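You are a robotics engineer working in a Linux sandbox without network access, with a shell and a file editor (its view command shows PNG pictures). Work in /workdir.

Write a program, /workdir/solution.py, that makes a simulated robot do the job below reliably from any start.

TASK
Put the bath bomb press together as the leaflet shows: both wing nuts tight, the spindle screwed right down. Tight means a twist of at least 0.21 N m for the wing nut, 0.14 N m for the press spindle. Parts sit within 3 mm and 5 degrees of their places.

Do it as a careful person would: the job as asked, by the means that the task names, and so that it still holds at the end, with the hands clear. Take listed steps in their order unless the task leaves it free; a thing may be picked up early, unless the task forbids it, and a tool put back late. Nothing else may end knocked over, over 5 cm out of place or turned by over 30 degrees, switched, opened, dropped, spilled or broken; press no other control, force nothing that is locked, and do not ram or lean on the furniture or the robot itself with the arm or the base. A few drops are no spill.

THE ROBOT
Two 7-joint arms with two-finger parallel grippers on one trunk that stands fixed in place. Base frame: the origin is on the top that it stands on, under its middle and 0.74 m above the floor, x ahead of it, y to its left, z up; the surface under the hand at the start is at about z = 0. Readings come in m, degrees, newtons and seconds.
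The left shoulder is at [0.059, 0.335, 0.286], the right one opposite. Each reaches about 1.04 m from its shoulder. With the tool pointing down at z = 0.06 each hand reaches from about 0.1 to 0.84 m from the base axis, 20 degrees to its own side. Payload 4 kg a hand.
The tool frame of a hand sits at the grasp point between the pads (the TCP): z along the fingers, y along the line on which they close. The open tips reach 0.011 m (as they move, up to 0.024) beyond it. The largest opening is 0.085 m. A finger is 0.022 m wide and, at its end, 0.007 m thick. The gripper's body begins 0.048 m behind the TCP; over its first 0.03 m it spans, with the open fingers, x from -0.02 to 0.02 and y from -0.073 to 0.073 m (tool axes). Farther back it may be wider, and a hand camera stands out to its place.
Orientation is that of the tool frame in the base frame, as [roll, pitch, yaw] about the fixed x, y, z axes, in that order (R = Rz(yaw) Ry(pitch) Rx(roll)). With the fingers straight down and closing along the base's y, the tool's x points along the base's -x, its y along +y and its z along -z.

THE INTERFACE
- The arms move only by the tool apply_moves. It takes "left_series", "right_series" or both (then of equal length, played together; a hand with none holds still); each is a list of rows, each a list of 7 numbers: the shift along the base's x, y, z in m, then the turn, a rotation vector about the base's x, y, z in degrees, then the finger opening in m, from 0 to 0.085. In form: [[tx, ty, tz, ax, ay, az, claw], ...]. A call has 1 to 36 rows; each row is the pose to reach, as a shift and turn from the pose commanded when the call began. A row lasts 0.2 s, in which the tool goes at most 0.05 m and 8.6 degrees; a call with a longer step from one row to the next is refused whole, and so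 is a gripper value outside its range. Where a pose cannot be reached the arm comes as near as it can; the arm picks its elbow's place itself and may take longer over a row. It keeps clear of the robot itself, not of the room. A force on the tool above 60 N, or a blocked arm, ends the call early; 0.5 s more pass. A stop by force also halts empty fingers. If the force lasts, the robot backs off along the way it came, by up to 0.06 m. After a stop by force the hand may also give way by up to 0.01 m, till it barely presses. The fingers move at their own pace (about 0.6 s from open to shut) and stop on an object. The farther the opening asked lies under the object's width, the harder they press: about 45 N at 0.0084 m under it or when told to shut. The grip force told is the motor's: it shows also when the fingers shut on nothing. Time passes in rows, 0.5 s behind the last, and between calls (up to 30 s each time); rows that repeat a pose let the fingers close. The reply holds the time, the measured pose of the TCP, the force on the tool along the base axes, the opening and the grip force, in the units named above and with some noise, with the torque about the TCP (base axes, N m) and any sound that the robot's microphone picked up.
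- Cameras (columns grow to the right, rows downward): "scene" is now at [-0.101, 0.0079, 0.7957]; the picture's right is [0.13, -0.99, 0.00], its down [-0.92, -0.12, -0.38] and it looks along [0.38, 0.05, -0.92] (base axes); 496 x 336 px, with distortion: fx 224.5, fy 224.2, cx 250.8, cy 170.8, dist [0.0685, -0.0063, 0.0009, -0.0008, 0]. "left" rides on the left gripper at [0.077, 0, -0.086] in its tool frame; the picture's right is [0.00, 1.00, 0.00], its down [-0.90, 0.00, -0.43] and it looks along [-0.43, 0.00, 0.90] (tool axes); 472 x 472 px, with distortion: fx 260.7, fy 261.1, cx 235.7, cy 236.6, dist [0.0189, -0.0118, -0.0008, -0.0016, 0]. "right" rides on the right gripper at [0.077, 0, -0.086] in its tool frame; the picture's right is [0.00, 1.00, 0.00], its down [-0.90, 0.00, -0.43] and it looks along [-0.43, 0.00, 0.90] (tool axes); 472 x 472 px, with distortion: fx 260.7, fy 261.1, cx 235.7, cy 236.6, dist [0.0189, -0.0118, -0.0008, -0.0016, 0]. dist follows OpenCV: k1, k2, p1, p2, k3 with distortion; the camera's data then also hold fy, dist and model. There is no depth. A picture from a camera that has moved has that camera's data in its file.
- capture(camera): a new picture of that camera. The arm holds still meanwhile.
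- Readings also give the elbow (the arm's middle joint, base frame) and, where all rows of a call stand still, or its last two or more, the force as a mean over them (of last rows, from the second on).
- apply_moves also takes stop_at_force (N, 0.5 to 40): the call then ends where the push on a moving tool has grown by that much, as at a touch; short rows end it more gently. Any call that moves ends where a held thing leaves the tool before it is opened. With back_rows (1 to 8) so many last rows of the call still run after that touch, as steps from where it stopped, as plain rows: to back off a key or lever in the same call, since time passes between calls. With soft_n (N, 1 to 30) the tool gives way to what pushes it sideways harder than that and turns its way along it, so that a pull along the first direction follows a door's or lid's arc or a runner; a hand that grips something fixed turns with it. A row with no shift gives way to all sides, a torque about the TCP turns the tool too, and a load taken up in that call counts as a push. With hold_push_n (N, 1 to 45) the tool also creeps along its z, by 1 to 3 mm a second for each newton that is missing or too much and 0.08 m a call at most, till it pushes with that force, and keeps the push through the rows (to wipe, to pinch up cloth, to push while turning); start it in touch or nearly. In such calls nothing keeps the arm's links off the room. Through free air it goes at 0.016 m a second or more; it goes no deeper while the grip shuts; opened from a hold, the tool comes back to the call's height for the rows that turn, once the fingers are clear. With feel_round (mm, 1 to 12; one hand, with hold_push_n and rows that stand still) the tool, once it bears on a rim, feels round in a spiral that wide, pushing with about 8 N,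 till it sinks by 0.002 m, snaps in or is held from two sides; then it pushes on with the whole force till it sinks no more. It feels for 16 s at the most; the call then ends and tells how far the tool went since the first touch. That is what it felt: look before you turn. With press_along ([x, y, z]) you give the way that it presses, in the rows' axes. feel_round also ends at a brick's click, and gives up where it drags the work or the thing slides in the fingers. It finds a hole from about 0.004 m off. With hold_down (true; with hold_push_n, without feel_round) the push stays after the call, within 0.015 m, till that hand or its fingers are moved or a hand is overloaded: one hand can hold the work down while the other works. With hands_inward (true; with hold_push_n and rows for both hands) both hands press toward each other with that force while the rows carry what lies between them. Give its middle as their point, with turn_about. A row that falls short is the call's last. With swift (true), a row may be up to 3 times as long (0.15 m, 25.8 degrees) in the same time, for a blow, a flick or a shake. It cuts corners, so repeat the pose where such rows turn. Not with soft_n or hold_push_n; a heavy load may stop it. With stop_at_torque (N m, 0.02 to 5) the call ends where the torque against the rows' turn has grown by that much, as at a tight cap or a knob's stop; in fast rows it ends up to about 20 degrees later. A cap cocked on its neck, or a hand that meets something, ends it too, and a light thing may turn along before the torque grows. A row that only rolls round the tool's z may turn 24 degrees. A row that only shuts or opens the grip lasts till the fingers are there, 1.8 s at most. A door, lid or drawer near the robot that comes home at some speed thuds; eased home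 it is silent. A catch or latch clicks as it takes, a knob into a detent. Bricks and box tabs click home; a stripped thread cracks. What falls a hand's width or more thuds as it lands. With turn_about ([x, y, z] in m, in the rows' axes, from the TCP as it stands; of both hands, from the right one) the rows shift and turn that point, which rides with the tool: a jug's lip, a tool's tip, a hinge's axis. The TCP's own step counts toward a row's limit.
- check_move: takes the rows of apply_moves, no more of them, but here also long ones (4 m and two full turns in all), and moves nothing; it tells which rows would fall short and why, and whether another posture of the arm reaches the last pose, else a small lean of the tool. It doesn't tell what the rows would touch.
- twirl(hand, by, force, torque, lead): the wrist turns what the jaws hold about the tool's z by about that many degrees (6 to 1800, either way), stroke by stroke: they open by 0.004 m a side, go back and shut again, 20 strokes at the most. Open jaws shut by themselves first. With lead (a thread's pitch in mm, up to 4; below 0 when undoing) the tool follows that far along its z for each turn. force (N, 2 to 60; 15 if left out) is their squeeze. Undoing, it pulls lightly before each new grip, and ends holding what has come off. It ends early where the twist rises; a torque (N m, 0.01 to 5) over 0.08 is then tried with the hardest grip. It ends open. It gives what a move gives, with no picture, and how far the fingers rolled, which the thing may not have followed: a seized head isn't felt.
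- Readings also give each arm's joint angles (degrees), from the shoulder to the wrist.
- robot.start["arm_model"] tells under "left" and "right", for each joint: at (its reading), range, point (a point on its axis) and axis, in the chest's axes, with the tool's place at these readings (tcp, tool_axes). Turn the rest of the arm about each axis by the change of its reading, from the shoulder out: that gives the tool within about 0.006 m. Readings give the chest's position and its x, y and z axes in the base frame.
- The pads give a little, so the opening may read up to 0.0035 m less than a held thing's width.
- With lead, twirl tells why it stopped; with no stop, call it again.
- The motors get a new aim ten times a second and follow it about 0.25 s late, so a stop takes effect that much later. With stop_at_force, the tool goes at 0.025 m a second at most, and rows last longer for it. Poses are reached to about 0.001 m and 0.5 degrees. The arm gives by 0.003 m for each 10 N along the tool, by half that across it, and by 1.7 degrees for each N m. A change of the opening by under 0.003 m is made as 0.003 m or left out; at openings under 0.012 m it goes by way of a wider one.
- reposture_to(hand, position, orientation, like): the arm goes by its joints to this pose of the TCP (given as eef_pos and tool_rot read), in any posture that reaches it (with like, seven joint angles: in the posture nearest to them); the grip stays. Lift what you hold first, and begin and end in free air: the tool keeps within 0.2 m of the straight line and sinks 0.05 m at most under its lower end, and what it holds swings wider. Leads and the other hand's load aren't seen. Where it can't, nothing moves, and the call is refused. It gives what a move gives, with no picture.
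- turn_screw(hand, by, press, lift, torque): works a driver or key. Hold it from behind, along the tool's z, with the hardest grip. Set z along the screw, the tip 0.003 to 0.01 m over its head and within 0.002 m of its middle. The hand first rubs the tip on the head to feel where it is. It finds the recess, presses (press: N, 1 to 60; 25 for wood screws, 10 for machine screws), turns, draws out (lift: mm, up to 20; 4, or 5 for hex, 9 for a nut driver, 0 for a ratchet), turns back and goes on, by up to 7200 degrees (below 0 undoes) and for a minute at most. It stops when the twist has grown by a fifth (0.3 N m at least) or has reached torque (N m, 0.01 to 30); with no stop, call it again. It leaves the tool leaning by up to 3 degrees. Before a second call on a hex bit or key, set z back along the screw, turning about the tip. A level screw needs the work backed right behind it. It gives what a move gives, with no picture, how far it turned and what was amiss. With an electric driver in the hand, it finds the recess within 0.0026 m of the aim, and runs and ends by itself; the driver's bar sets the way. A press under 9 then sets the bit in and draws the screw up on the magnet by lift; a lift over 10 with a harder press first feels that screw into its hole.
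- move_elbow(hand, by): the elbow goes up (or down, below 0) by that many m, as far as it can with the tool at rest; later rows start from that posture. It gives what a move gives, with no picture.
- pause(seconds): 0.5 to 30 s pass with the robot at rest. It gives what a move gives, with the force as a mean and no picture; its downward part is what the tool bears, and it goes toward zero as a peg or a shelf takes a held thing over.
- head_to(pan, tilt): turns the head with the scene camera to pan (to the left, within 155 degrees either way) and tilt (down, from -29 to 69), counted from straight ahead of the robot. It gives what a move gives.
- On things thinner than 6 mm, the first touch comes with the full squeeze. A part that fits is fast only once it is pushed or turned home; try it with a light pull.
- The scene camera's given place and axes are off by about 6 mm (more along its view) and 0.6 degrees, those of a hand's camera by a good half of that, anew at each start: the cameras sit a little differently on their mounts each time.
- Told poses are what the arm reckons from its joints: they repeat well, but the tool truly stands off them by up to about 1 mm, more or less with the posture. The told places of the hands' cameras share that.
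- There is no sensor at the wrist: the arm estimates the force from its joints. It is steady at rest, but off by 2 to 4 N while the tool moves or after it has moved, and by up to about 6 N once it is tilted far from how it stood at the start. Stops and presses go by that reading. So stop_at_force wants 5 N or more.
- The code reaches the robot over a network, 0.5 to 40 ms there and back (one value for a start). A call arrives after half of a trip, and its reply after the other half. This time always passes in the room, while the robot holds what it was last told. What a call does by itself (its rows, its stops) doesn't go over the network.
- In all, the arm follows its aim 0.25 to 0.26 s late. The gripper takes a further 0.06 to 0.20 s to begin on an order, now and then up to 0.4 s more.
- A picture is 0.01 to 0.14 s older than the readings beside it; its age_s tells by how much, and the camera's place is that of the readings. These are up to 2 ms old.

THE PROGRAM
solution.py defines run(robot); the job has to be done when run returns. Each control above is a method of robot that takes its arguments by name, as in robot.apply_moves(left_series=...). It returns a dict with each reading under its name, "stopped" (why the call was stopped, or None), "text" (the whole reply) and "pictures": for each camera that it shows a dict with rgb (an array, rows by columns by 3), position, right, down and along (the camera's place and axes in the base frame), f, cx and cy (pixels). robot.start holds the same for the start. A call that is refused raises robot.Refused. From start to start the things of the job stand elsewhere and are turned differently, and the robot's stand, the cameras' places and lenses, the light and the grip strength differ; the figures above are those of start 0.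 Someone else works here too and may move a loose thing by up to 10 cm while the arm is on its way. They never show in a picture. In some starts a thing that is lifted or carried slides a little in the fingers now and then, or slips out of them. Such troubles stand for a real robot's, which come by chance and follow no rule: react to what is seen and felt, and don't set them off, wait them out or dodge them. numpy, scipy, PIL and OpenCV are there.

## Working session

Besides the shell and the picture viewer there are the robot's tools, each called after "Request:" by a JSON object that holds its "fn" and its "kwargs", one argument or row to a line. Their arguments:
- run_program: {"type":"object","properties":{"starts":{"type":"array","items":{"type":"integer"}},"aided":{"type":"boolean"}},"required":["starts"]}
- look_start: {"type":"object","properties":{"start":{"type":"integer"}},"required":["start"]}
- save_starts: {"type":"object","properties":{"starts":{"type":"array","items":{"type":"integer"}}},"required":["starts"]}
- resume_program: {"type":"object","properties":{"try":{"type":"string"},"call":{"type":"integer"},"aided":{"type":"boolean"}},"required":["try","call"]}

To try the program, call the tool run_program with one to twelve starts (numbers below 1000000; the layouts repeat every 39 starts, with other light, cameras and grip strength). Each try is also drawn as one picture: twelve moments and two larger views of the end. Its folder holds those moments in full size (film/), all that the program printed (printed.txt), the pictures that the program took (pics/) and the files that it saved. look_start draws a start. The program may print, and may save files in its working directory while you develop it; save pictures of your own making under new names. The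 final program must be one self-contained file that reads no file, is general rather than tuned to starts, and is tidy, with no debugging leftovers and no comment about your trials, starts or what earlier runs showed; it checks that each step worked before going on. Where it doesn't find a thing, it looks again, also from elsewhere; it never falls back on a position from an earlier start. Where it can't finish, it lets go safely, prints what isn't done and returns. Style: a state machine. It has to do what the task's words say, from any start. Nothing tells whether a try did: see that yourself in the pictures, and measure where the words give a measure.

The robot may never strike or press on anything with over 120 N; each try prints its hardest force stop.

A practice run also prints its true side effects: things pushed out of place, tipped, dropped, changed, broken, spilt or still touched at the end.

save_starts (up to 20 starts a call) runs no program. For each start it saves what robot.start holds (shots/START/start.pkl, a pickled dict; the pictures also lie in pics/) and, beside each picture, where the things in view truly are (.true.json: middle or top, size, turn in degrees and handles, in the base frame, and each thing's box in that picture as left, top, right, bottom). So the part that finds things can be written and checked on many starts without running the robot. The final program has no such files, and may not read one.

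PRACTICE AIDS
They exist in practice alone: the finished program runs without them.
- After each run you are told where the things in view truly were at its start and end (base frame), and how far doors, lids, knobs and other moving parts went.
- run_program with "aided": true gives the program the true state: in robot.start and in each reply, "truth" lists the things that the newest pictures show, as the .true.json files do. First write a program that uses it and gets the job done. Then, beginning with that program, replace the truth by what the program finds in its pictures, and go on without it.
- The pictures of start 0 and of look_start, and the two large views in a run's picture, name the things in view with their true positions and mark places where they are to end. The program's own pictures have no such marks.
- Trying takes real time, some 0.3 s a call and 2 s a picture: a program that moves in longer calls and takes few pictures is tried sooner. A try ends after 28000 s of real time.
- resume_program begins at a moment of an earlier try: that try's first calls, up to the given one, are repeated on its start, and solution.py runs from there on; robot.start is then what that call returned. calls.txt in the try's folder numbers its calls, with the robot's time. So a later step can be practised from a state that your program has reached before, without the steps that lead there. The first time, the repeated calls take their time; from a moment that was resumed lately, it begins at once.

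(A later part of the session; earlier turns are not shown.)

Request:
{"fn": "run_program", "kwargs": {
  "starts": [128,129,130,131,132,133,134,135,136,137,138,139]
}}

```text
start 128: the program ran to its end; ended at 1324 s after 751 calls; force stops 0; side effects: none; picture: runs/035_start128/film.png
truly, at the start (base frame, m): press base middle [0.2, 0.091, 0.085], turned -168.0 degrees; riser ring middle [0.381, 0.495, 0.012], turned -174.0 degrees; lower die middle [0.227, 0.256, 0.027], turned 95.0 degrees; mould sleeve middle [0.277, 0.333, 0.039], turned 176.0 degrees; upper die middle [0.191, 0.354, 0.029], turned -178.0 degrees; press platen middle [0.228, -0.12, 0.024], turned -90.0 degrees; cross bar middle [0.293, -0.12, 0.029], turned -90.0 degrees; return spring middle [0.337, 0.361, 0.059], turned -90.0 degrees; return spring middle [0.337, 0.436, 0.059], turned -90.0 degrees; press spindle middle [0.399, -0.254, 0.021], turned -19.0 degrees; wing nut middle [0.366, 0.011, 0.01], turned 142.0 degrees; wing nut middle [0.374, -0.122, 0.014], turned -73.0 degrees; leaflet middle [0.564, 0.137, 0.133], turned -93.0 degrees; bar and nut board middle [0.288, -0.12, 0.021], turned -90.0 degrees; die and spring board middle [0.292, 0.361, 0.018], turned -90.0 degrees
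truly, at the end (base frame, m): press base middle [0.2, 0.091, 0.085], turned -168.0 degrees; riser ring middle [0.201, 0.091, 0.023], turned 158.0 degrees; mould sleeve middle [0.2, 0.091, 0.061], turned -177.0 degrees; upper die middle [0.201, 0.092, 0.092], turned 121.0 degrees; press platen middle [0.201, 0.09, 0.122], turned -168.0 degrees; cross bar middle [0.201, 0.092, 0.151], turned -168.0 degrees; return spring middle [0.269, 0.105, 0.067], turned -77.0 degrees; return spring middle [0.131, 0.076, 0.067], turned -52.0 degrees; press spindle middle [0.201, 0.092, 0.165], turned -108.0 degrees; wing nut middle [0.132, 0.076, 0.166], turned -167.0 degrees; wing nut middle [0.269, 0.106, 0.166], turned -171.0 degrees; die and spring board middle [0.292, 0.361, 0.018], turned -90.0 degrees

start 129: the program ran to its end; ended at 1462 s after 810 calls; force stops 0; side effects: none; picture: runs/035_start129/film.png
truly, at the start (base frame, m): press base middle [0.257, 0.179, 0.085], turned -159.0 degrees; riser ring middle [0.195, 0.344, 0.015], turned -100.0 degrees; lower die middle [0.239, 0.535, 0.027], turned -21.0 degrees; mould sleeve middle [0.286, 0.327, 0.039], turned -100.0 degrees; upper die middle [0.241, 0.445, 0.032], turned 77.0 degrees; press platen middle [0.116, -0.103, 0.024], turned -87.0 degrees; cross bar middle [0.181, -0.099, 0.029], turned -87.0 degrees; return spring middle [0.301, 0.406, 0.059], turned -100.0 degrees; return spring middle [0.314, 0.48, 0.059], turned -100.0 degrees; press spindle middle [0.341, -0.105, 0.021], turned 102.0 degrees; wing nut middle [0.205, 0.02, 0.015], turned 122.0 degrees; wing nut middle [0.267, -0.015, 0.007], turned -49.0 degrees; leaflet middle [0.494, 0.214, 0.133], turned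 -93.0 degrees; bar and nut board middle [0.176, -0.099, 0.021], turned -87.0 degrees; die and spring board middle [0.256, 0.414, 0.018], turned -100.0 degrees
truly, at the end (base frame, m): press base middle [0.257, 0.179, 0.085], turned -159.0 degrees; riser ring middle [0.257, 0.179, 0.023], turned -112.0 degrees; mould sleeve middle [0.257, 0.178, 0.061], turned -98.0 degrees; upper die middle [0.258, 0.178, 0.092], turned 106.0 degrees; press platen middle [0.258, 0.178, 0.122], turned -159.0 degrees; cross bar middle [0.258, 0.178, 0.151], turned -159.0 degrees; return spring middle [0.323, 0.203, 0.067], turned -119.0 degrees; return spring middle [0.192, 0.153, 0.067], turned -157.0 degrees; press spindle middle [0.258, 0.178, 0.165], turned 36.0 degrees; wing nut middle [0.322, 0.204, 0.166], turned 39.0 degrees; wing nut middle [0.192, 0.153, 0.166], turned 148.0 degrees; die and spring board middle [0.256, 0.414, 0.018], turned -100.0 degrees

start 130: the program ran to its end; ended at 1262 s after 709 calls; force stops 0; side effects: none; picture: runs/035_start130/film.png
truly, at the start (base frame, m): press base middle [0.193, 0.157, 0.085], turned -24.0 degrees; riser ring middle [0.275, 0.328, 0.015], turned -98.0 degrees; lower die middle [0.259, 0.499, 0.027], turned -27.0 degrees; mould sleeve middle [0.26, 0.415, 0.039], turned 111.0 degrees; upper die middle [0.337, 0.487, 0.032], turned 105.0 degrees; press platen middle [0.228, -0.099, 0.024], turned -101.0 degrees; cross bar middle [0.292, -0.112, 0.029], turned -101.0 degrees; return spring middle [0.378, 0.394, 0.059], turned -98.0 degrees; return spring middle [0.388, 0.468, 0.059], turned -98.0 degrees; press spindle middle [0.368, -0.17, 0.021], turned 31.0 degrees; wing nut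 middle [0.349, -0.002, 0.015], turned 114.0 degrees; wing nut middle [0.37, -0.086, 0.015], turned 19.0 degrees; leaflet middle [0.566, 0.255, 0.133], turned -90.0 degrees; die and spring board middle [0.333, 0.4, 0.018], turned -98.0 degrees; bar and nut board middle [0.287, -0.111, 0.021], turned -101.0 degrees
truly, at the end (base frame, m): press base middle [0.193, 0.157, 0.085], turned -24.0 degrees; riser ring middle [0.193, 0.156, 0.023], turned -93.0 degrees; mould sleeve middle [0.194, 0.156, 0.061], turned 44.0 degrees; upper die middle [0.194, 0.156, 0.092], turned 119.0 degrees; press platen middle [0.193, 0.157, 0.122], turned -24.0 degrees; cross bar middle [0.194, 0.157, 0.151], turned -24.0 degrees; return spring middle [0.258, 0.128, 0.067], turned -101.0 degrees; return spring middle [0.129, 0.184, 0.067], turned -168.0 degrees; press spindle middle [0.194, 0.157, 0.165], turned 142.0 degrees; wing nut middle [0.129, 0.185, 0.166], turned -163.0 degrees; wing nut middle [0.258, 0.129, 0.166], turned 138.0 degrees; die and spring board middle [0.333, 0.4, 0.018], turned -98.0 degrees

start 131: the program ran to its end; ended at 1343 s after 741 calls; force stops 0; side effects: none; picture: runs/035_start131/film.png
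truly, at the start (base frame, m): press base middle [0.213, 0.13, 0.085], turned 31.0 degrees; riser ring middle [0.215, 0.295, 0.015], turned -141.0 degrees; lower die middle [0.383, 0.411, 0.024], turned 164.0 degrees; mould sleeve middle [0.222, 0.419, 0.039], turned -150.0 degrees; upper die middle [0.279, 0.516, 0.028], turned -7.0 degrees; press platen middle [0.148, -0.145, 0.024], turned -77.0 degrees; cross bar middle [0.211, -0.13, 0.029], turned -77.0 degrees; return spring middle [0.326, 0.38, 0.059], turned -88.0 degrees; return spring middle [0.323, 0.455, 0.059], turned -88.0 degrees; press spindle middle [0.324, -0.186, 0.021], turned -178.0 degrees; wing nut middle [0.25, -0.01, 0.015], turned 63.0 degrees; wing nut middle [0.247, -0.069, 0.015], turned 124.0 degrees; leaflet middle [0.552, 0.107, 0.133], turned -84.0 degrees; die and spring board middle [0.281, 0.378, 0.018], turned -88.0 degrees; bar and nut board middle [0.206, -0.131, 0.021], turned -77.0 degrees
truly, at the end (base frame, m): press base middle [0.214, 0.129, 0.085], turned 31.0 degrees; mould sleeve middle [0.214, 0.128, 0.061], turned -179.0 degrees; upper die middle [0.214, 0.129, 0.092], turned -75.0 degrees; press platen middle [0.214, 0.129, 0.122], turned -149.0 degrees; cross bar middle [0.214, 0.129, 0.151], turned -149.0 degrees; return spring middle [0.154, 0.093, 0.067], turned -152.0 degrees; press spindle middle [0.214, 0.129, 0.165], turned -164.0 degrees; wing nut middle [0.154, 0.093, 0.166], turned 149.0 degrees; wing nut middle [0.274, 0.165, 0.166], turned -47.0 degrees; die and spring board middle [0.281, 0.378, 0.018], turned -88.0 degrees

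start 132: the program ran to its end; ended at 1201 s after 674 calls; force stops 0; side effects: none; picture: runs/035_start132/film.png
truly, at the start (base frame, m): press base middle [0.27, 0.02, 0.085], turned -84.0 degrees; riser ring middle [0.261, 0.205, 0.015], turned -93.0 degrees; lower die middle [0.296, 0.419, 0.024], turned -7.0 degrees; mould sleeve middle [0.347, 0.175, 0.039], turned 156.0 degrees; upper die middle [0.228, 0.293, 0.032], turned 110.0 degrees; press platen middle [0.202, -0.224, 0.024], turned -88.0 degrees; cross bar middle [0.267, -0.221, 0.029], turned -88.0 degrees; return spring middle [0.358, 0.281, 0.059], turned -93.0 degrees; return spring middle [0.361, 0.356, 0.059], turned -93.0 degrees; press spindle middle [0.341, -0.345, 0.028], turned 138.0 degrees; wing nut middle [0.392, -0.106, 0.007], turned 29.0 degrees; wing nut middle [0.324, -0.199, 0.017], turned -88.0 degrees; leaflet middle [0.564, 0.104, 0.133], turned -96.0 degrees; bar and nut board middle [0.262, -0.222, 0.021], turned -88.0 degrees
truly, at the end (base frame, m): press base middle [0.271, 0.02, 0.085], turned -84.0 degrees; riser ring middle [0.271, 0.021, 0.023], turned -62.0 degrees; mould sleeve middle [0.271, 0.02, 0.061], turned 113.0 degrees; upper die middle [0.271, 0.02, 0.092], turned 111.0 degrees; press platen middle [0.271, 0.021, 0.122], turned -83.0 degrees; cross bar middle [0.271, 0.02, 0.151], turned -84.0 degrees; return spring middle [0.263, 0.089, 0.067], turned -99.0 degrees; return spring middle [0.279, -0.049, 0.067], turned -89.0 degrees; press spindle middle [0.271, 0.02, 0.165], turned -39.0 degrees; wing nut middle [0.263, 0.09, 0.166], turned 22.0 degrees; wing nut middle [0.278, -0.049, 0.166], turned 121.0 degrees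; die and spring board middle [0.313, 0.283, 0.018], turned -93.0 degrees; bar and nut board middle [0.261, -0.222, 0.021], turned -88.0 degrees

start 133: the program ran to its end; ended at 1261 s after 708 calls; force stops 0; side effects: none; picture: runs/035_start133/film.png
truly, at the start (base frame, m): press base middle [0.271, -0.017, 0.085], turned -39.0 degrees; riser ring middle [0.209, 0.16, 0.015], turned -88.0 degrees; lower die middle [0.207, 0.35, 0.027], turned 173.0 degrees; mould sleeve middle [0.341, 0.174, 0.039], turned 40.0 degrees; upper die middle [0.206, 0.24, 0.032], turned -88.0 degrees; press platen middle [0.192, -0.313, 0.024], turned -87.0 degrees; cross bar middle [0.257, -0.31, 0.029], turned -87.0 degrees; return spring middle [0.299, 0.243, 0.059], turned -88.0 degrees; return spring middle [0.296, 0.318, 0.059], turned -88.0 degrees; press spindle middle [0.345, -0.35, 0.021], turned 69.0 degrees; wing nut middle [0.31, -0.221, 0.017], turned -87.0 degrees; wing nut middle [0.314, -0.286, 0.017], turned -87.0 degrees; leaflet middle [0.532, -0.063, 0.133], turned -91.0 degrees; bar and nut board middle [0.252, -0.31, 0.021], turned -87.0 degrees
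truly, at the end (base frame, m): press base middle [0.27, -0.017, 0.085], turned -39.0 degrees; riser ring middle [0.27, -0.017, 0.023], turned -26.0 degrees; mould sleeve middle [0.27, -0.017, 0.061], turned 40.0 degrees; upper die middle [0.271, -0.017, 0.092], turned -82.0 degrees; press platen middle [0.27, -0.016, 0.122], turned -39.0 degrees; cross bar middle [0.27, -0.017, 0.151], turned -39.0 degrees; return spring middle [0.216, 0.027, 0.067], turned -83.0 degrees; return spring middle [0.325, -0.061, 0.067], turned -66.0 degrees; press spindle middle [0.27, -0.017, 0.165], turned 6.0 degrees; wing nut middle [0.216, 0.027, 0.166], turned -85.0 degrees; wing nut middle [0.325, -0.061, 0.166], turned 117.0 degrees; bar and nut board middle [0.274, -0.308, 0.021], turned -88.0 degrees; die and spring board middle [0.254, 0.241, 0.018], turned -88.0 degrees

start 134: the program ran to its end; ended at 1305 s after 745 calls; force stops 0; side effects: none; picture: runs/035_start134/film.png
truly, at the start (base frame, m): press base middle [0.24, 0.194, 0.085], turned 84.0 degrees; riser ring middle [0.241, 0.366, 0.015], turned -82.0 degrees; mould sleeve middle [0.355, 0.409, 0.039], turned -87.0 degrees; upper die middle [0.198, 0.452, 0.032], turned 159.0 degrees; press platen middle [0.214, -0.09, 0.024], turned -115.0 degrees; cross bar middle [0.273, -0.117, 0.029], turned -115.0 degrees; return spring middle [0.322, 0.458, 0.059], turned -82.0 degrees; return spring middle [0.311, 0.532, 0.059], turned -82.0 degrees; press spindle middle [0.409, -0.167, 0.021], turned 114.0 degrees; wing nut middle [0.381, -0.031, 0.007], turned -53.0 degrees; wing nut middle [0.374, -0.077, 0.015], turned -142.0 degrees; leaflet middle [0.549, 0.264, 0.133],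 turned -89.0 degrees; bar and nut board middle [0.268, -0.115, 0.021], turned -115.0 degrees; die and spring board middle [0.277, 0.452, 0.018], turned -82.0 degrees
truly, at the end (base frame, m): press base middle [0.24, 0.194, 0.085], turned 84.0 degrees; riser ring middle [0.239, 0.194, 0.023], turned 158.0 degrees; mould sleeve middle [0.24, 0.194, 0.061], turned -114.0 degrees; upper die middle [0.242, 0.193, 0.092], turned 35.0 degrees; press platen middle [0.239, 0.194, 0.122], turned -96.0 degrees; cross bar middle [0.239, 0.194, 0.151], turned -96.0 degrees; return spring middle [0.247, 0.263, 0.067], turned -114.0 degrees; return spring middle [0.233, 0.124, 0.067], turned -94.0 degrees; press spindle middle [0.239, 0.194, 0.165], turned -96.0 degrees; wing nut middle [0.232, 0.124, 0.166], turned 140.0 degrees; wing nut middle [0.247, 0.263, 0.166], turned 142.0 degrees; die and spring board middle [0.277, 0.452, 0.018], turned -82.0 degrees; leaflet middle [0.549, 0.264, 0.133], turned -89.0 degrees

start 135: the program ran to its end; ended at 1292 s after 720 calls; force stops 0; side effects: none; picture: runs/035_start135/film.png
truly, at the start (base frame, m): press base middle [0.216, 0.138, 0.085], turned -105.0 degrees; riser ring middle [0.23, 0.314, 0.015], turned -94.0 degrees; lower die middle [0.283, 0.509, 0.027], turned -104.0 degrees; mould sleeve middle [0.361, 0.251, 0.035], turned 81.0 degrees; upper die middle [0.396, 0.466, 0.028], turned -90.0 degrees; press platen middle [0.182, -0.107, 0.024], turned -90.0 degrees; cross bar middle [0.247, -0.108, 0.029], turned -90.0 degrees; return spring middle [0.328, 0.387, 0.059], turned -94.0 degrees; return spring middle [0.333, 0.462, 0.059], turned -94.0 degrees; press spindle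 middle [0.276, -0.26, 0.016], turned 136.0 degrees; wing nut middle [0.32, -0.017, 0.015], turned -106.0 degrees; wing nut middle [0.338, -0.105, 0.009], turned -32.0 degrees; leaflet middle [0.526, 0.159, 0.133], turned -86.0 degrees; bar and nut board middle [0.242, -0.108, 0.021], turned -90.0 degrees; die and spring board middle [0.283, 0.39, 0.018], turned -94.0 degrees
truly, at the end (base frame, m): press base middle [0.216, 0.138, 0.085], turned -105.0 degrees; riser ring middle [0.216, 0.137, 0.023], turned -53.0 degrees; mould sleeve middle [0.216, 0.137, 0.061], turned 104.0 degrees; upper die middle [0.216, 0.137, 0.092], turned -59.0 degrees; press platen middle [0.217, 0.138, 0.122], turned -105.0 degrees; cross bar middle [0.216, 0.137, 0.151], turned 75.0 degrees; return spring middle [0.234, 0.205, 0.067], turned -128.0 degrees; return spring middle [0.198, 0.07, 0.067], turned -90.0 degrees; press spindle middle [0.216, 0.137, 0.165], turned -106.0 degrees; wing nut middle [0.234, 0.205, 0.166], turned 148.0 degrees; wing nut middle [0.198, 0.07, 0.166], turned 130.0 degrees; die and spring board middle [0.283, 0.39, 0.018], turned -94.0 degrees

start 136: the program ran to its end; ended at 1396 s after 782 calls; force stops 0; side effects: none; picture: runs/035_start136/film.png
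truly, at the start (base frame, m): press base middle [0.31, -0.027, 0.085], turned -40.0 degrees; riser ring middle [0.316, 0.181, 0.015], turned -73.0 degrees; lower die middle [0.286, 0.353, 0.027], turned -40.0 degrees; mould sleeve middle [0.431, 0.227, 0.039], turned 30.0 degrees; upper die middle [0.267, 0.255, 0.032], turned 145.0 degrees; press platen middle [0.182, -0.315, 0.024], turned -77.0 degrees; cross bar middle [0.246, -0.301, 0.029], turned -77.0 degrees; return spring middle [0.381, 0.285, 0.059], turned -73.0 degrees; return spring middle [0.359, 0.357, 0.059], turned -73.0 degrees; press spindle middle [0.352, -0.365, 0.028], turned -34.0 degrees; wing nut middle [0.325, -0.238, 0.007], turned -102.0 degrees; wing nut middle [0.393, -0.199, 0.007], turned 142.0 degrees; bar and nut board middle [0.241, -0.302, 0.021], turned -77.0 degrees; leaflet middle [0.602, -0.068, 0.133], turned -85.0 degrees; die and spring board middle [0.338, 0.272, 0.018], turned -73.0 degrees
truly, at the end (base frame, m): press base middle [0.31, -0.027, 0.085], turned -40.0 degrees; riser ring middle [0.309, -0.027, 0.023], turned -149.0 degrees; mould sleeve middle [0.309, -0.027, 0.061], turned 32.0 degrees; upper die middle [0.309, -0.026, 0.092], turned 134.0 degrees; press platen middle [0.309, -0.027, 0.122], turned -40.0 degrees; cross bar middle [0.309, -0.026, 0.151], turned -40.0 degrees; return spring middle [0.256, 0.019, 0.067], turned -73.0 degrees; return spring middle [0.363, -0.071, 0.067], turned -73.0 degrees; press spindle middle [0.309, -0.026, 0.165], turned -130.0 degrees; wing nut middle [0.363, -0.072, 0.166], turned -156.0 degrees; wing nut middle [0.256, 0.018, 0.166], turned 154.0 degrees; bar and nut board middle [0.269, -0.302, 0.021],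 turned -78.0 degrees; die and spring board middle [0.338, 0.272, 0.018], turned -73.0 degrees

start 137: the program ran to its end; ended at 1206 s after 704 calls; force stops 0; side effects: none; picture: runs/035_start137/film.png
truly, at the start (base frame, m): press base middle [0.208, 0.008, 0.085], turned -25.0 degrees; riser ring middle [0.205, 0.169, 0.015], turned -146.0 degrees; lower die middle [0.199, 0.364, 0.027], turned 56.0 degrees; mould sleeve middle [0.321, 0.183, 0.039], turned 78.0 degrees; upper die middle [0.385, 0.303, 0.028], turned 37.0 degrees; press platen middle [0.189, -0.266, 0.024], turned -91.0 degrees; cross bar middle [0.254, -0.267, 0.029], turned -91.0 degrees; return spring middle [0.322, 0.288, 0.059], turned -90.0 degrees; return spring middle [0.322, 0.363, 0.059], turned -90.0 degrees; press spindle middle [0.424, -0.314, 0.021], turned -40.0 degrees; wing nut middle [0.351, -0.1, 0.007], turned 126.0 degrees; wing nut middle [0.351, -0.251, 0.007], turned 69.0 degrees; leaflet middle [0.579, -0.013, 0.133], turned -91.0 degrees; bar and nut board middle [0.249, -0.267, 0.021], turned -91.0 degrees
truly, at the end (base frame, m): press base middle [0.208, 0.008, 0.085], turned -25.0 degrees; riser ring middle [0.208, 0.008, 0.023], turned -140.0 degrees; mould sleeve middle [0.208, 0.008, 0.061], turned 101.0 degrees; upper die middle [0.209, 0.008, 0.092], turned 34.0 degrees; press platen middle [0.207, 0.008, 0.122], turned -25.0 degrees; cross bar middle [0.208, 0.009, 0.151], turned -25.0 degrees; return spring middle [0.271, -0.022, 0.067], turned -85.0 degrees; return spring middle [0.144, 0.037, 0.067], turned -87.0 degrees; press spindle middle [0.208, 0.009, 0.165], turned -115.0 degrees; wing nut middle [0.271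, -0.021, 0.166], turned -173.0 degrees; wing nut middle [0.144, 0.037, 0.166], turned -171.0 degrees; die and spring board middle [0.277, 0.288, 0.018], turned -90.0 degrees; bar and nut board middle [0.248, -0.267, 0.021], turned -91.0 degrees

start 138: the program ran to its end; ended at 1296 s after 729 calls; force stops 0; side effects: none; picture: runs/035_start138/film.png
truly, at the start (base frame, m): press base middle [0.374, -0.032, 0.085], turned 6.0 degrees; riser ring middle [0.392, 0.191, 0.015], turned 22.0 degrees; lower die middle [0.445, 0.354, 0.024], turned 20.0 degrees; mould sleeve middle [0.32, 0.262, 0.039], turned 30.0 degrees; upper die middle [0.312, 0.363, 0.032], turned 95.0 degrees; press platen middle [0.257, -0.282, 0.024], turned -81.0 degrees; cross bar middle [0.321, -0.271, 0.029], turned -81.0 degrees; return spring middle [0.404, 0.281, 0.059], turned -75.0 degrees; return spring middle [0.385, 0.353, 0.059], turned -75.0 degrees; press spindle middle [0.473, -0.367, 0.021], turned -29.0 degrees; wing nut middle [0.355, -0.135, 0.007], turned 113.0 degrees; wing nut middle [0.375, -0.242, 0.017], turned -81.0 degrees; leaflet middle [0.61, -0.046, 0.133], turned -86.0 degrees; bar and nut board middle [0.316, -0.272, 0.021], turned -81.0 degrees; die and spring board middle [0.361, 0.269, 0.018], turned -75.0 degrees
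truly, at the end (base frame, m): press base middle [0.374, -0.031, 0.085], turned 6.0 degrees; riser ring middle [0.375, -0.031, 0.023], turned -11.0 degrees; mould sleeve middle [0.373, -0.03, 0.061], turned 56.0 degrees; upper die middle [0.374, -0.031, 0.092], turned 101.0 degrees; press platen middle [0.373, -0.031, 0.122], turned 6.0 degrees; cross bar middle [0.374, -0.031, 0.151], turned 6.0 degrees; return spring middle [0.444, -0.025, 0.067], turned -67.0 degrees; return spring middle [0.304, -0.039, 0.067], turned -59.0 degrees; press spindle middle [0.374, -0.031, 0.165], turned 5.0 degrees; wing nut middle [0.444, -0.024, 0.166], turned 170.0 degrees; wing nut middle [0.305, -0.039, 0.166], turned -72.0 degrees; bar and nut board middle [0.317, -0.273, 0.021], turned -81.0 degrees; die and spring board middle [0.361, 0.269, 0.018], turned -75.0 degrees

start 139: the program ran to its end; ended at 1270 s after 710 calls; force stops 0; side effects: none; picture: runs/035_start139/film.png
truly, at the start (base frame, m): press base middle [0.228, 0.122, 0.085], turned -94.0 degrees; riser ring middle [0.291, 0.283, 0.015], turned -66.0 degrees; lower die middle [0.212, 0.431, 0.027], turned 102.0 degrees; mould sleeve middle [0.393, 0.285, 0.035], turned -76.0 degrees; upper die middle [0.321, 0.516, 0.028], turned 154.0 degrees; press platen middle [0.234, -0.141, 0.024], turned -87.0 degrees; cross bar middle [0.298, -0.137, 0.029], turned -87.0 degrees; return spring middle [0.333, 0.375, 0.059], turned -93.0 degrees; return spring middle [0.336, 0.45, 0.059], turned -93.0 degrees; press spindle middle [0.375, -0.261, 0.028], turned -158.0 degrees; wing nut middle [0.352, -0.029, 0.014], turned 150.0 degrees; wing nut middle [0.388, -0.102, 0.007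], turned -158.0 degrees; leaflet middle [0.534, 0.019, 0.133], turned -85.0 degrees; bar and nut board middle [0.293, -0.138, 0.021], turned -87.0 degrees; die and spring board middle [0.288, 0.377, 0.018], turned -93.0 degrees
truly, at the end (base frame, m): press base middle [0.228, 0.122, 0.085], turned -94.0 degrees; riser ring middle [0.228, 0.122, 0.023], turned -53.0 degrees; mould sleeve middle [0.229, 0.121, 0.061], turned -128.0 degrees; upper die middle [0.228, 0.121, 0.092], turned 71.0 degrees; press platen middle [0.229, 0.121, 0.122], turned -94.0 degrees; cross bar middle [0.229, 0.122, 0.151], turned -94.0 degrees; return spring middle [0.223, 0.053, 0.067], turned -81.0 degrees; return spring middle [0.233, 0.192, 0.067], turned -129.0 degrees; press spindle middle [0.229, 0.122, 0.165], turned 146.0 degrees; wing nut middle [0.223, 0.052, 0.166], turned -164.0 degrees; wing nut middle [0.233, 0.192, 0.166], turned 99.0 degrees; die and spring board middle [0.288, 0.377, 0.018], turned -93.0 degrees
```

```bash
cd /workdir && md5sum solution.py dev/solution_035.py && for d in runs/035_*; do echo "$d: $(wc -c < $d/printed.txt) bytes printed"; cat $d/printed.txt | head -5; done; ls runs/035_start128; cat dev/ev.py | head -60
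```

```text
5b767ae5260b126ca1666d0558374bac  solution.py
5b767ae5260b126ca1666d0558374bac  dev/solution_035.py
runs/035_start128: 0 bytes printed
runs/035_start129: 0 bytes printed
runs/035_start130: 0 bytes printed
runs/035_start131: 0 bytes printed
runs/035_start132: 0 bytes printed
runs/035_start133: 0 bytes printed
runs/035_start134: 0 bytes printed
runs/035_start135: 0 bytes printed
runs/035_start136: 0 bytes printed
runs/035_start137: 0 bytes printed
runs/035_start138: 0 bytes printed
runs/035_start139: 0 bytes printed
calls.txt
film
film.png
pics
printed.txt
solution.py
# short list of the unusual events of runs, with the last screw strokes
import sys,re,glob
for run in sys.argv[1:]:
  for d in sorted(glob.glob(f'/workdir/runs/{run}*')):
    L=open(d+'/dev.txt').read().split('\n'); ev=[]; hd=''; cur=[]; sc=[]; loc={}
    for l in L:
        if l.startswith('['):
            if cur: sc.append(f'{hd}:{len(cur)} '+' '.join(cur[-3:]))
            cur=[]; w=l.replace('[','').replace(']','').split(); n=w[0]; hd=w[3]+w[4][:3]; last=l
            if w[4] in('nudge','make_room','lower','hand_over') or (w[4]=='survey' and n!='0'): ev.append(f'{n}:{hd}')
            loc[w[3]]=loc.get(w[3],0)+1
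        t=l.strip()
        if t.startswith('SETBACK'): ev.append(f'{n}:{hd}!{t[8:60]}')
        elif t.startswith(('DETOUR','REFUSED','SOUND')): ev.append(f'{n}:{t[:40]}')
        elif t.startswith('felt'): ev.append(f'{n}:{hd} felt')
        elif 'left the tool' in t: ev.append(f'{n}:{hd} SLIP')
        elif t.startswith('stop') and 'torque grew' not in t and 'sank' not in t: ev.append(f'{n}:{t[:90]}')
        m=re.match(r'(seen|held|base|guide|block) ([\d.]+)',t)
        if m and float(m[2])<.33: ev.append(f'{n}:{hd} {m[1]}{m[2]}')
        m=re.match(r'stroke (\S+) (\S+) (\S+)',t)
        if m: s=f'{float(m[1]):.0f}/{float(m[2]):.1f}'
        m=re.match(r'twist (\S+)',t)
        if m: cur.append(s+'/T'+m[1])
    print('==',d.split('/')[-1],last,'states',list(loc.values())); print('  ','; '.join(ev)); print('  ',' | '.join(sc))
```

View /workdir/runs/035_start131/film.png

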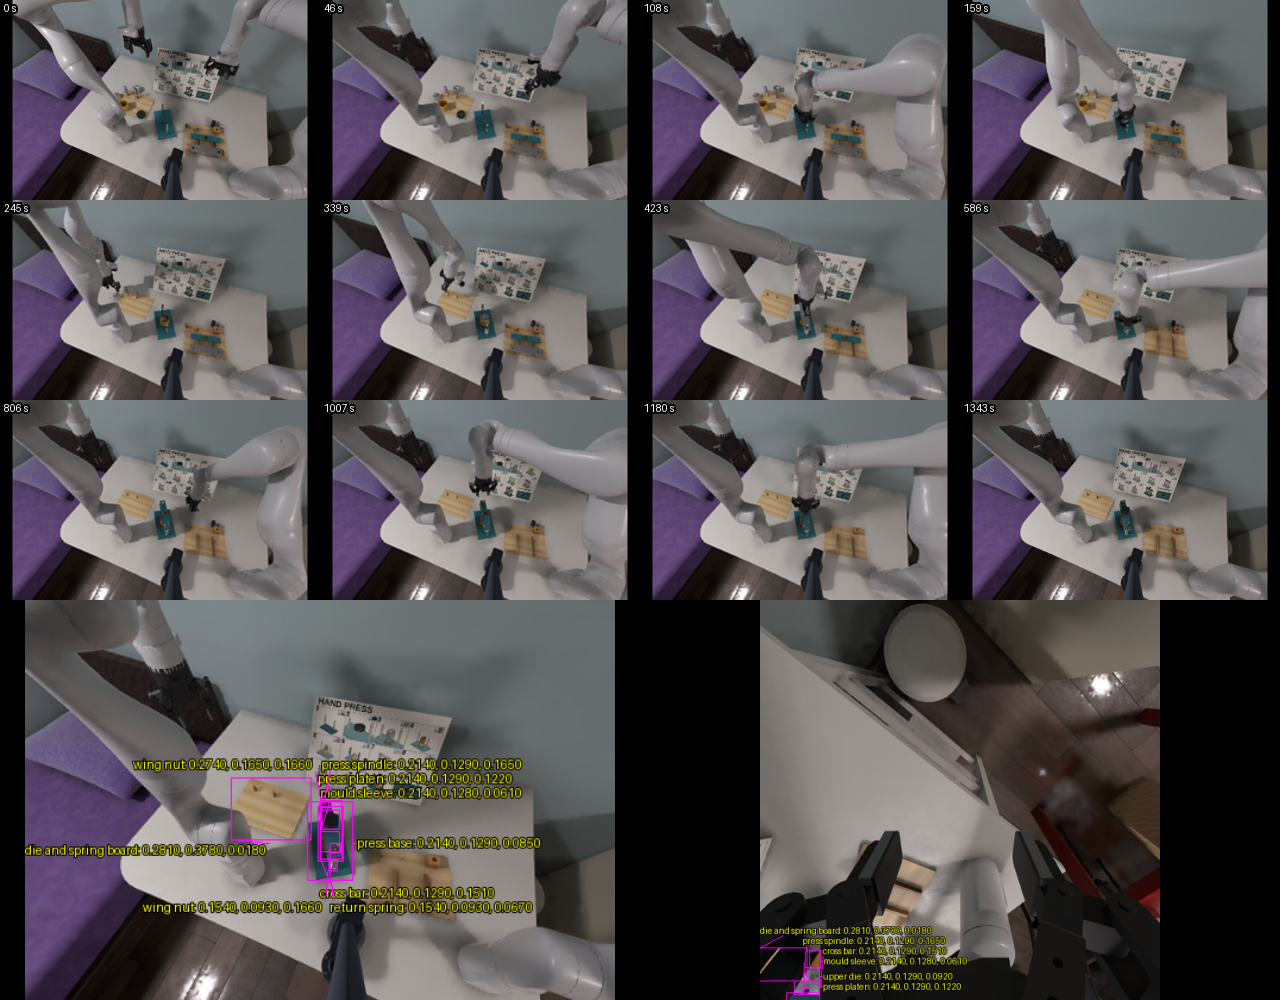

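```bash
cd /workdir && cat dev/fp.py; head -c 600 runs/035_start131/calls.txt; echo; tail -n 12 runs/035_start131/calls.txt | cut -c1-220; ls runs/035_start131/pics | grep png | wc -l; ls runs/035_start131/pics | grep png | tail -30 | tr '\n' ' '
```

```text
# fp.py RUN call call ... : montage of the pictures of a final-form run, by call number
import sys,glob,json
from PIL import Image,ImageDraw
d='/workdir/runs/'+sys.argv[1]
caps=[l.split() for l in open(d+'/calls.txt') if l.split()[3]=='capture']
pics=[p for p in sorted(glob.glob(d+'/pics/*.png'),key=lambda p:int(p.split('/')[-1].split('_')[0])) if '/000_' not in p]
assert len(caps)==len(pics),(len(caps),len(pics))
M={int(c[0]):(c[1],p) for c,p in zip(caps,pics)}
want=[]
for a in sys.argv[2:]:
    want+= [k for k in M if int(a.split('-')[0])<=k<=int(a.split('-')[-1])]
n=len(want); cols=min(n,4); S=400
out=Image.new('RGB',(S*cols,S*((n+cols-1)//cols)))
for k,c in enumerate(want):
    im=Image.open(M[c][1]).convert('RGB').resize((S,S)); ImageDraw.Draw(im).text((4,4),f'{c} t{M[c][0]}',fill=(255,255,0)); out.paste(im,((k%cols)*S,(k//cols)*S))
out.save('/tmp/m.jpg',quality=85)
1 1.3 s apply_moves
2 1.4 s check_move
3 8.0 s apply_moves
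4 8.9 s apply_moves
5 9.0 s check_move
6 15.5 s apply_moves
7 15.6 s check_move
8 16.9 s apply_moves
9 18.4 s move_elbow
10 19.1 s apply_moves
11 25.5 s reposture_to
12 25.5 s check_move
13 26.4 s apply_moves
14 26.4 s capture
15 26.5 s check_move
16 28.4 s apply_moves
17 28.4 s capture
18 28.5 s check_move
19 30.6 s apply_moves
20 30.6 s capture
21 30.7 s check_move
22 33.8 s apply_moves
23 33.8 s capture
24 33.9 s check_move
25 39.4 s apply_moves
26 40.0 s check_move
27 41.5 s apply_moves
28 41.5 s capture
29 41.6 s check_move
30 43.
730 1327.1 s apply_moves
731 1328.0 s apply_moves
732 1329.5 s apply_moves
733 1329.6 s check_move
734 1330.5 s apply_moves
735 1333.6 s move_elbow
736 1333.6 s capture
737 1333.8 s check_move
738 1336.9 s apply_moves
739 1336.9 s capture
740 1337.5 s check_move
741 1342.6 s apply_moves
109
489_right.png 492_right.png 495_right.png 498_right.png 504_right.png 508_right.png 520_left.png 529_right.png 532_right.png 535_right.png 544_right.png 548_right.png 627_right.png 631_right.png 634_right.png 637_right.png 640_right.png 648_right.png 655_right.png 658_right.png 662_right.png 672_right.png 675_right.png 688_left.png 691_left.png 696_right.png 705_right.png 709_right.png 791_right.png 794_right.png 
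```

```bash
cd /workdir && grep -n "def \|^class " solution.py | sed -n 1,220p | cut -c1-110 | awk '{printf "%s | ", $0} NR%3==0{print ""}' | sed 's/  */ /g' | tail -45
```

```text
730: def likely_cells(self, shape, p): | 742: def guesses(self, shape, rests, count, taken): | 771:def drum(radius, low, high, x=0.0, y=0.0, spacing=3.0): | 
777:def patch(xs, ys, z): | 863:class Grip(typing.NamedTuple): | 871: def tool(self, yaw, pitch): | 
877:class Thread(typing.NamedTuple): | 885:class Kind(typing.NamedTuple): | 930:def rests(shape, ways, floors, period): | 
950:class Setback(Exception): | 954:def rows_of(poses, start, opening): | 964:def paced(corners, step): | 
975:class Arm: | 976: def __init__(self, rig, side): | 986: def reading(self, name): | 
990: def pose(self): | 995: def width(self): | 999: def solids(self): | 
1005: def snap(self): | 1008: def calibrate(self, snaps): | 1014: def view(self, snap=None): | 
1019: def play(self, poses, **options): | 1030: def move(self, goal, step=20.0, **options): | 1033: def feel(self, goal, step, force): | 
1042: def settle(self, goal): | 1050: def set_opening(self, opening): | 1054: def let_go(self, opening): | 
1060: def can_play(self, poses): | 1069: def slack(self, tools, solids=()): | 1082: def effort(self, a, b): | 
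1087: def swings(self, goal): | 1098: def at_ease(self, tool): | 1103: def lifted(self, tool, height): | 
1108: def rounded(self, places, shares): | 1115: def routes(self, goal, swing, solids, load): | 1119: def gap(tool): | 
1145: def keeps_posture(self, way): | 1153: def travel(self, goal, solids, then=(), load=None): | 1176: def climb(self, tool, height): | 
1183: def rise(self, height=360): | 1188: def reposture(self, joints): | 1196: def unwind(self): | 
1203: def detour(self, goal, then): | 1214:class Rig: | 1217: def __init__(self, robot): | 
1221: def other(self, arm): | 1224: def call(self, name, **arguments): | 1248:class Thing: | 
1249: def __init__(self, name, shape, p=None): | 1253: def solids(self): | 1257: def middle(self): | 
1261:class Part(Thing): | 1262: def __init__(self, name): | 1266: def squared(self, p): | 
1274: def come_to_rest(self, p): | 1282:def best_of(judged): | 1286:class Scene: | 
1287: def __init__(self): | 1295: def part(self, name): | 1299: def wall(self): | 
1303: def standing(self, without=None): | 1306: def solids(self, without=None): | 1309: def floors(self): | 
1315: def screens(self, thing, point=None): | 1319: def put_base(self, p): | 1326: def taken(self, part): | 
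1331: def plausible(self, part, p): | 1342: def judge(self, thing, start, views, spread, reaches=FAR, axes=None): | 1351: def best(self, thing, guesses, views, spread, reaches=FAR): | 
1354: def find_fixture(self, thing, search, poses, taken, least): | 1358: def find_base(self, search): | 1365: def find_board(self, board, search, last): | 
1382: def find_part(self, part, search, hunches=(), reaches=FAR, enough=0.22): | 1398: def find_near(self, part, views): | 1419: def levelled(self, part, merit, p, views): | 
1430: def rested(self, part, p): | 1438: def adopt(part, merit, p): | 1441: def find_springs(self, springs, search): | 
1451: def seats(self, part): | 1461: def read(self, views, held=None): | 1496:class Site(typing.NamedTuple): | 
1506: def least_costs(self, held): | 1511:class Grasps(typing.NamedTuple): | 1520:class Plan(typing.NamedTuple): | 
1529: def held(self): | 1533:def backed(tool, distance): | 1537:def lean_of(tool): | 
1541:def lean_cost(lean): | 1545:def set_on(shape, spot, lie): | 1550:def spins(p, step): | 
1554:def crowding(arm, tools, opening, solids): | 1569:def berths(arm, held, width, site, solids, indifference=0.0): | 1591:def pick_poses(part, p, grip, pitch): | 
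1605:def pinches(tips, across, width): | 1611:def is_lying_nut(name, p): | 1615:def true_grasps(part): | 
1626:def hub_grasps(part): | 1636:def wing_grasps(part): | 1642:def meeting(giver): | 
1647:def wing_hold(giver, held): | 1659:def rough_grasps(part): | 1679:def best_pick(arm, shape, grasps, solids): | 
1704:def plan_grasp(arms, part, choices, site, solids): | 1723:def plan_push(arms, part, solids): | 1750:def plan_drag(arms, scene, thing, points, room, holds): | 
1768:def plan_base_drag(arms, scene): | 1778:def plan_board_drag(arms, scene, part): | 1788:def in_sight(arm, tool, point, solids): | 
1793:def lookouts(arm, part, solids): | 1797: def sight(tool): | 1800: def serves(tool): | 
1817:def vantage(arm, tool, point, opening, solids, load=None): | 1827:def free_spots(scene, part, near, arm): | 1849:def press_site(scene, kind, x): | 
1858:def thread_site(part): | 1863:def block_site(scene): | 1868:def table_site(scene, part, p, spots, righting=False): | 
1904:class Job: | 1907: def __init__(self, robot): | 1917: def run(self): | 
1931: def obstacles(self, arm, without=None): | 1934: def use(self, arm): | 1941: def go(self, goal, then=()): | 
1945: def look(self, poses): | 1952: def inspect(self): | 1956: def view(self): | 
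1966: def holding(self): | 1969: def check_grip(self): | 1973: def likeliest(self, starts, views): | 
1978: def measure_held(self, view): | 1995: def measure_base(self, views): | 2004: def measure_site(self, views, place): | 
2025: def seat(self): | 
```

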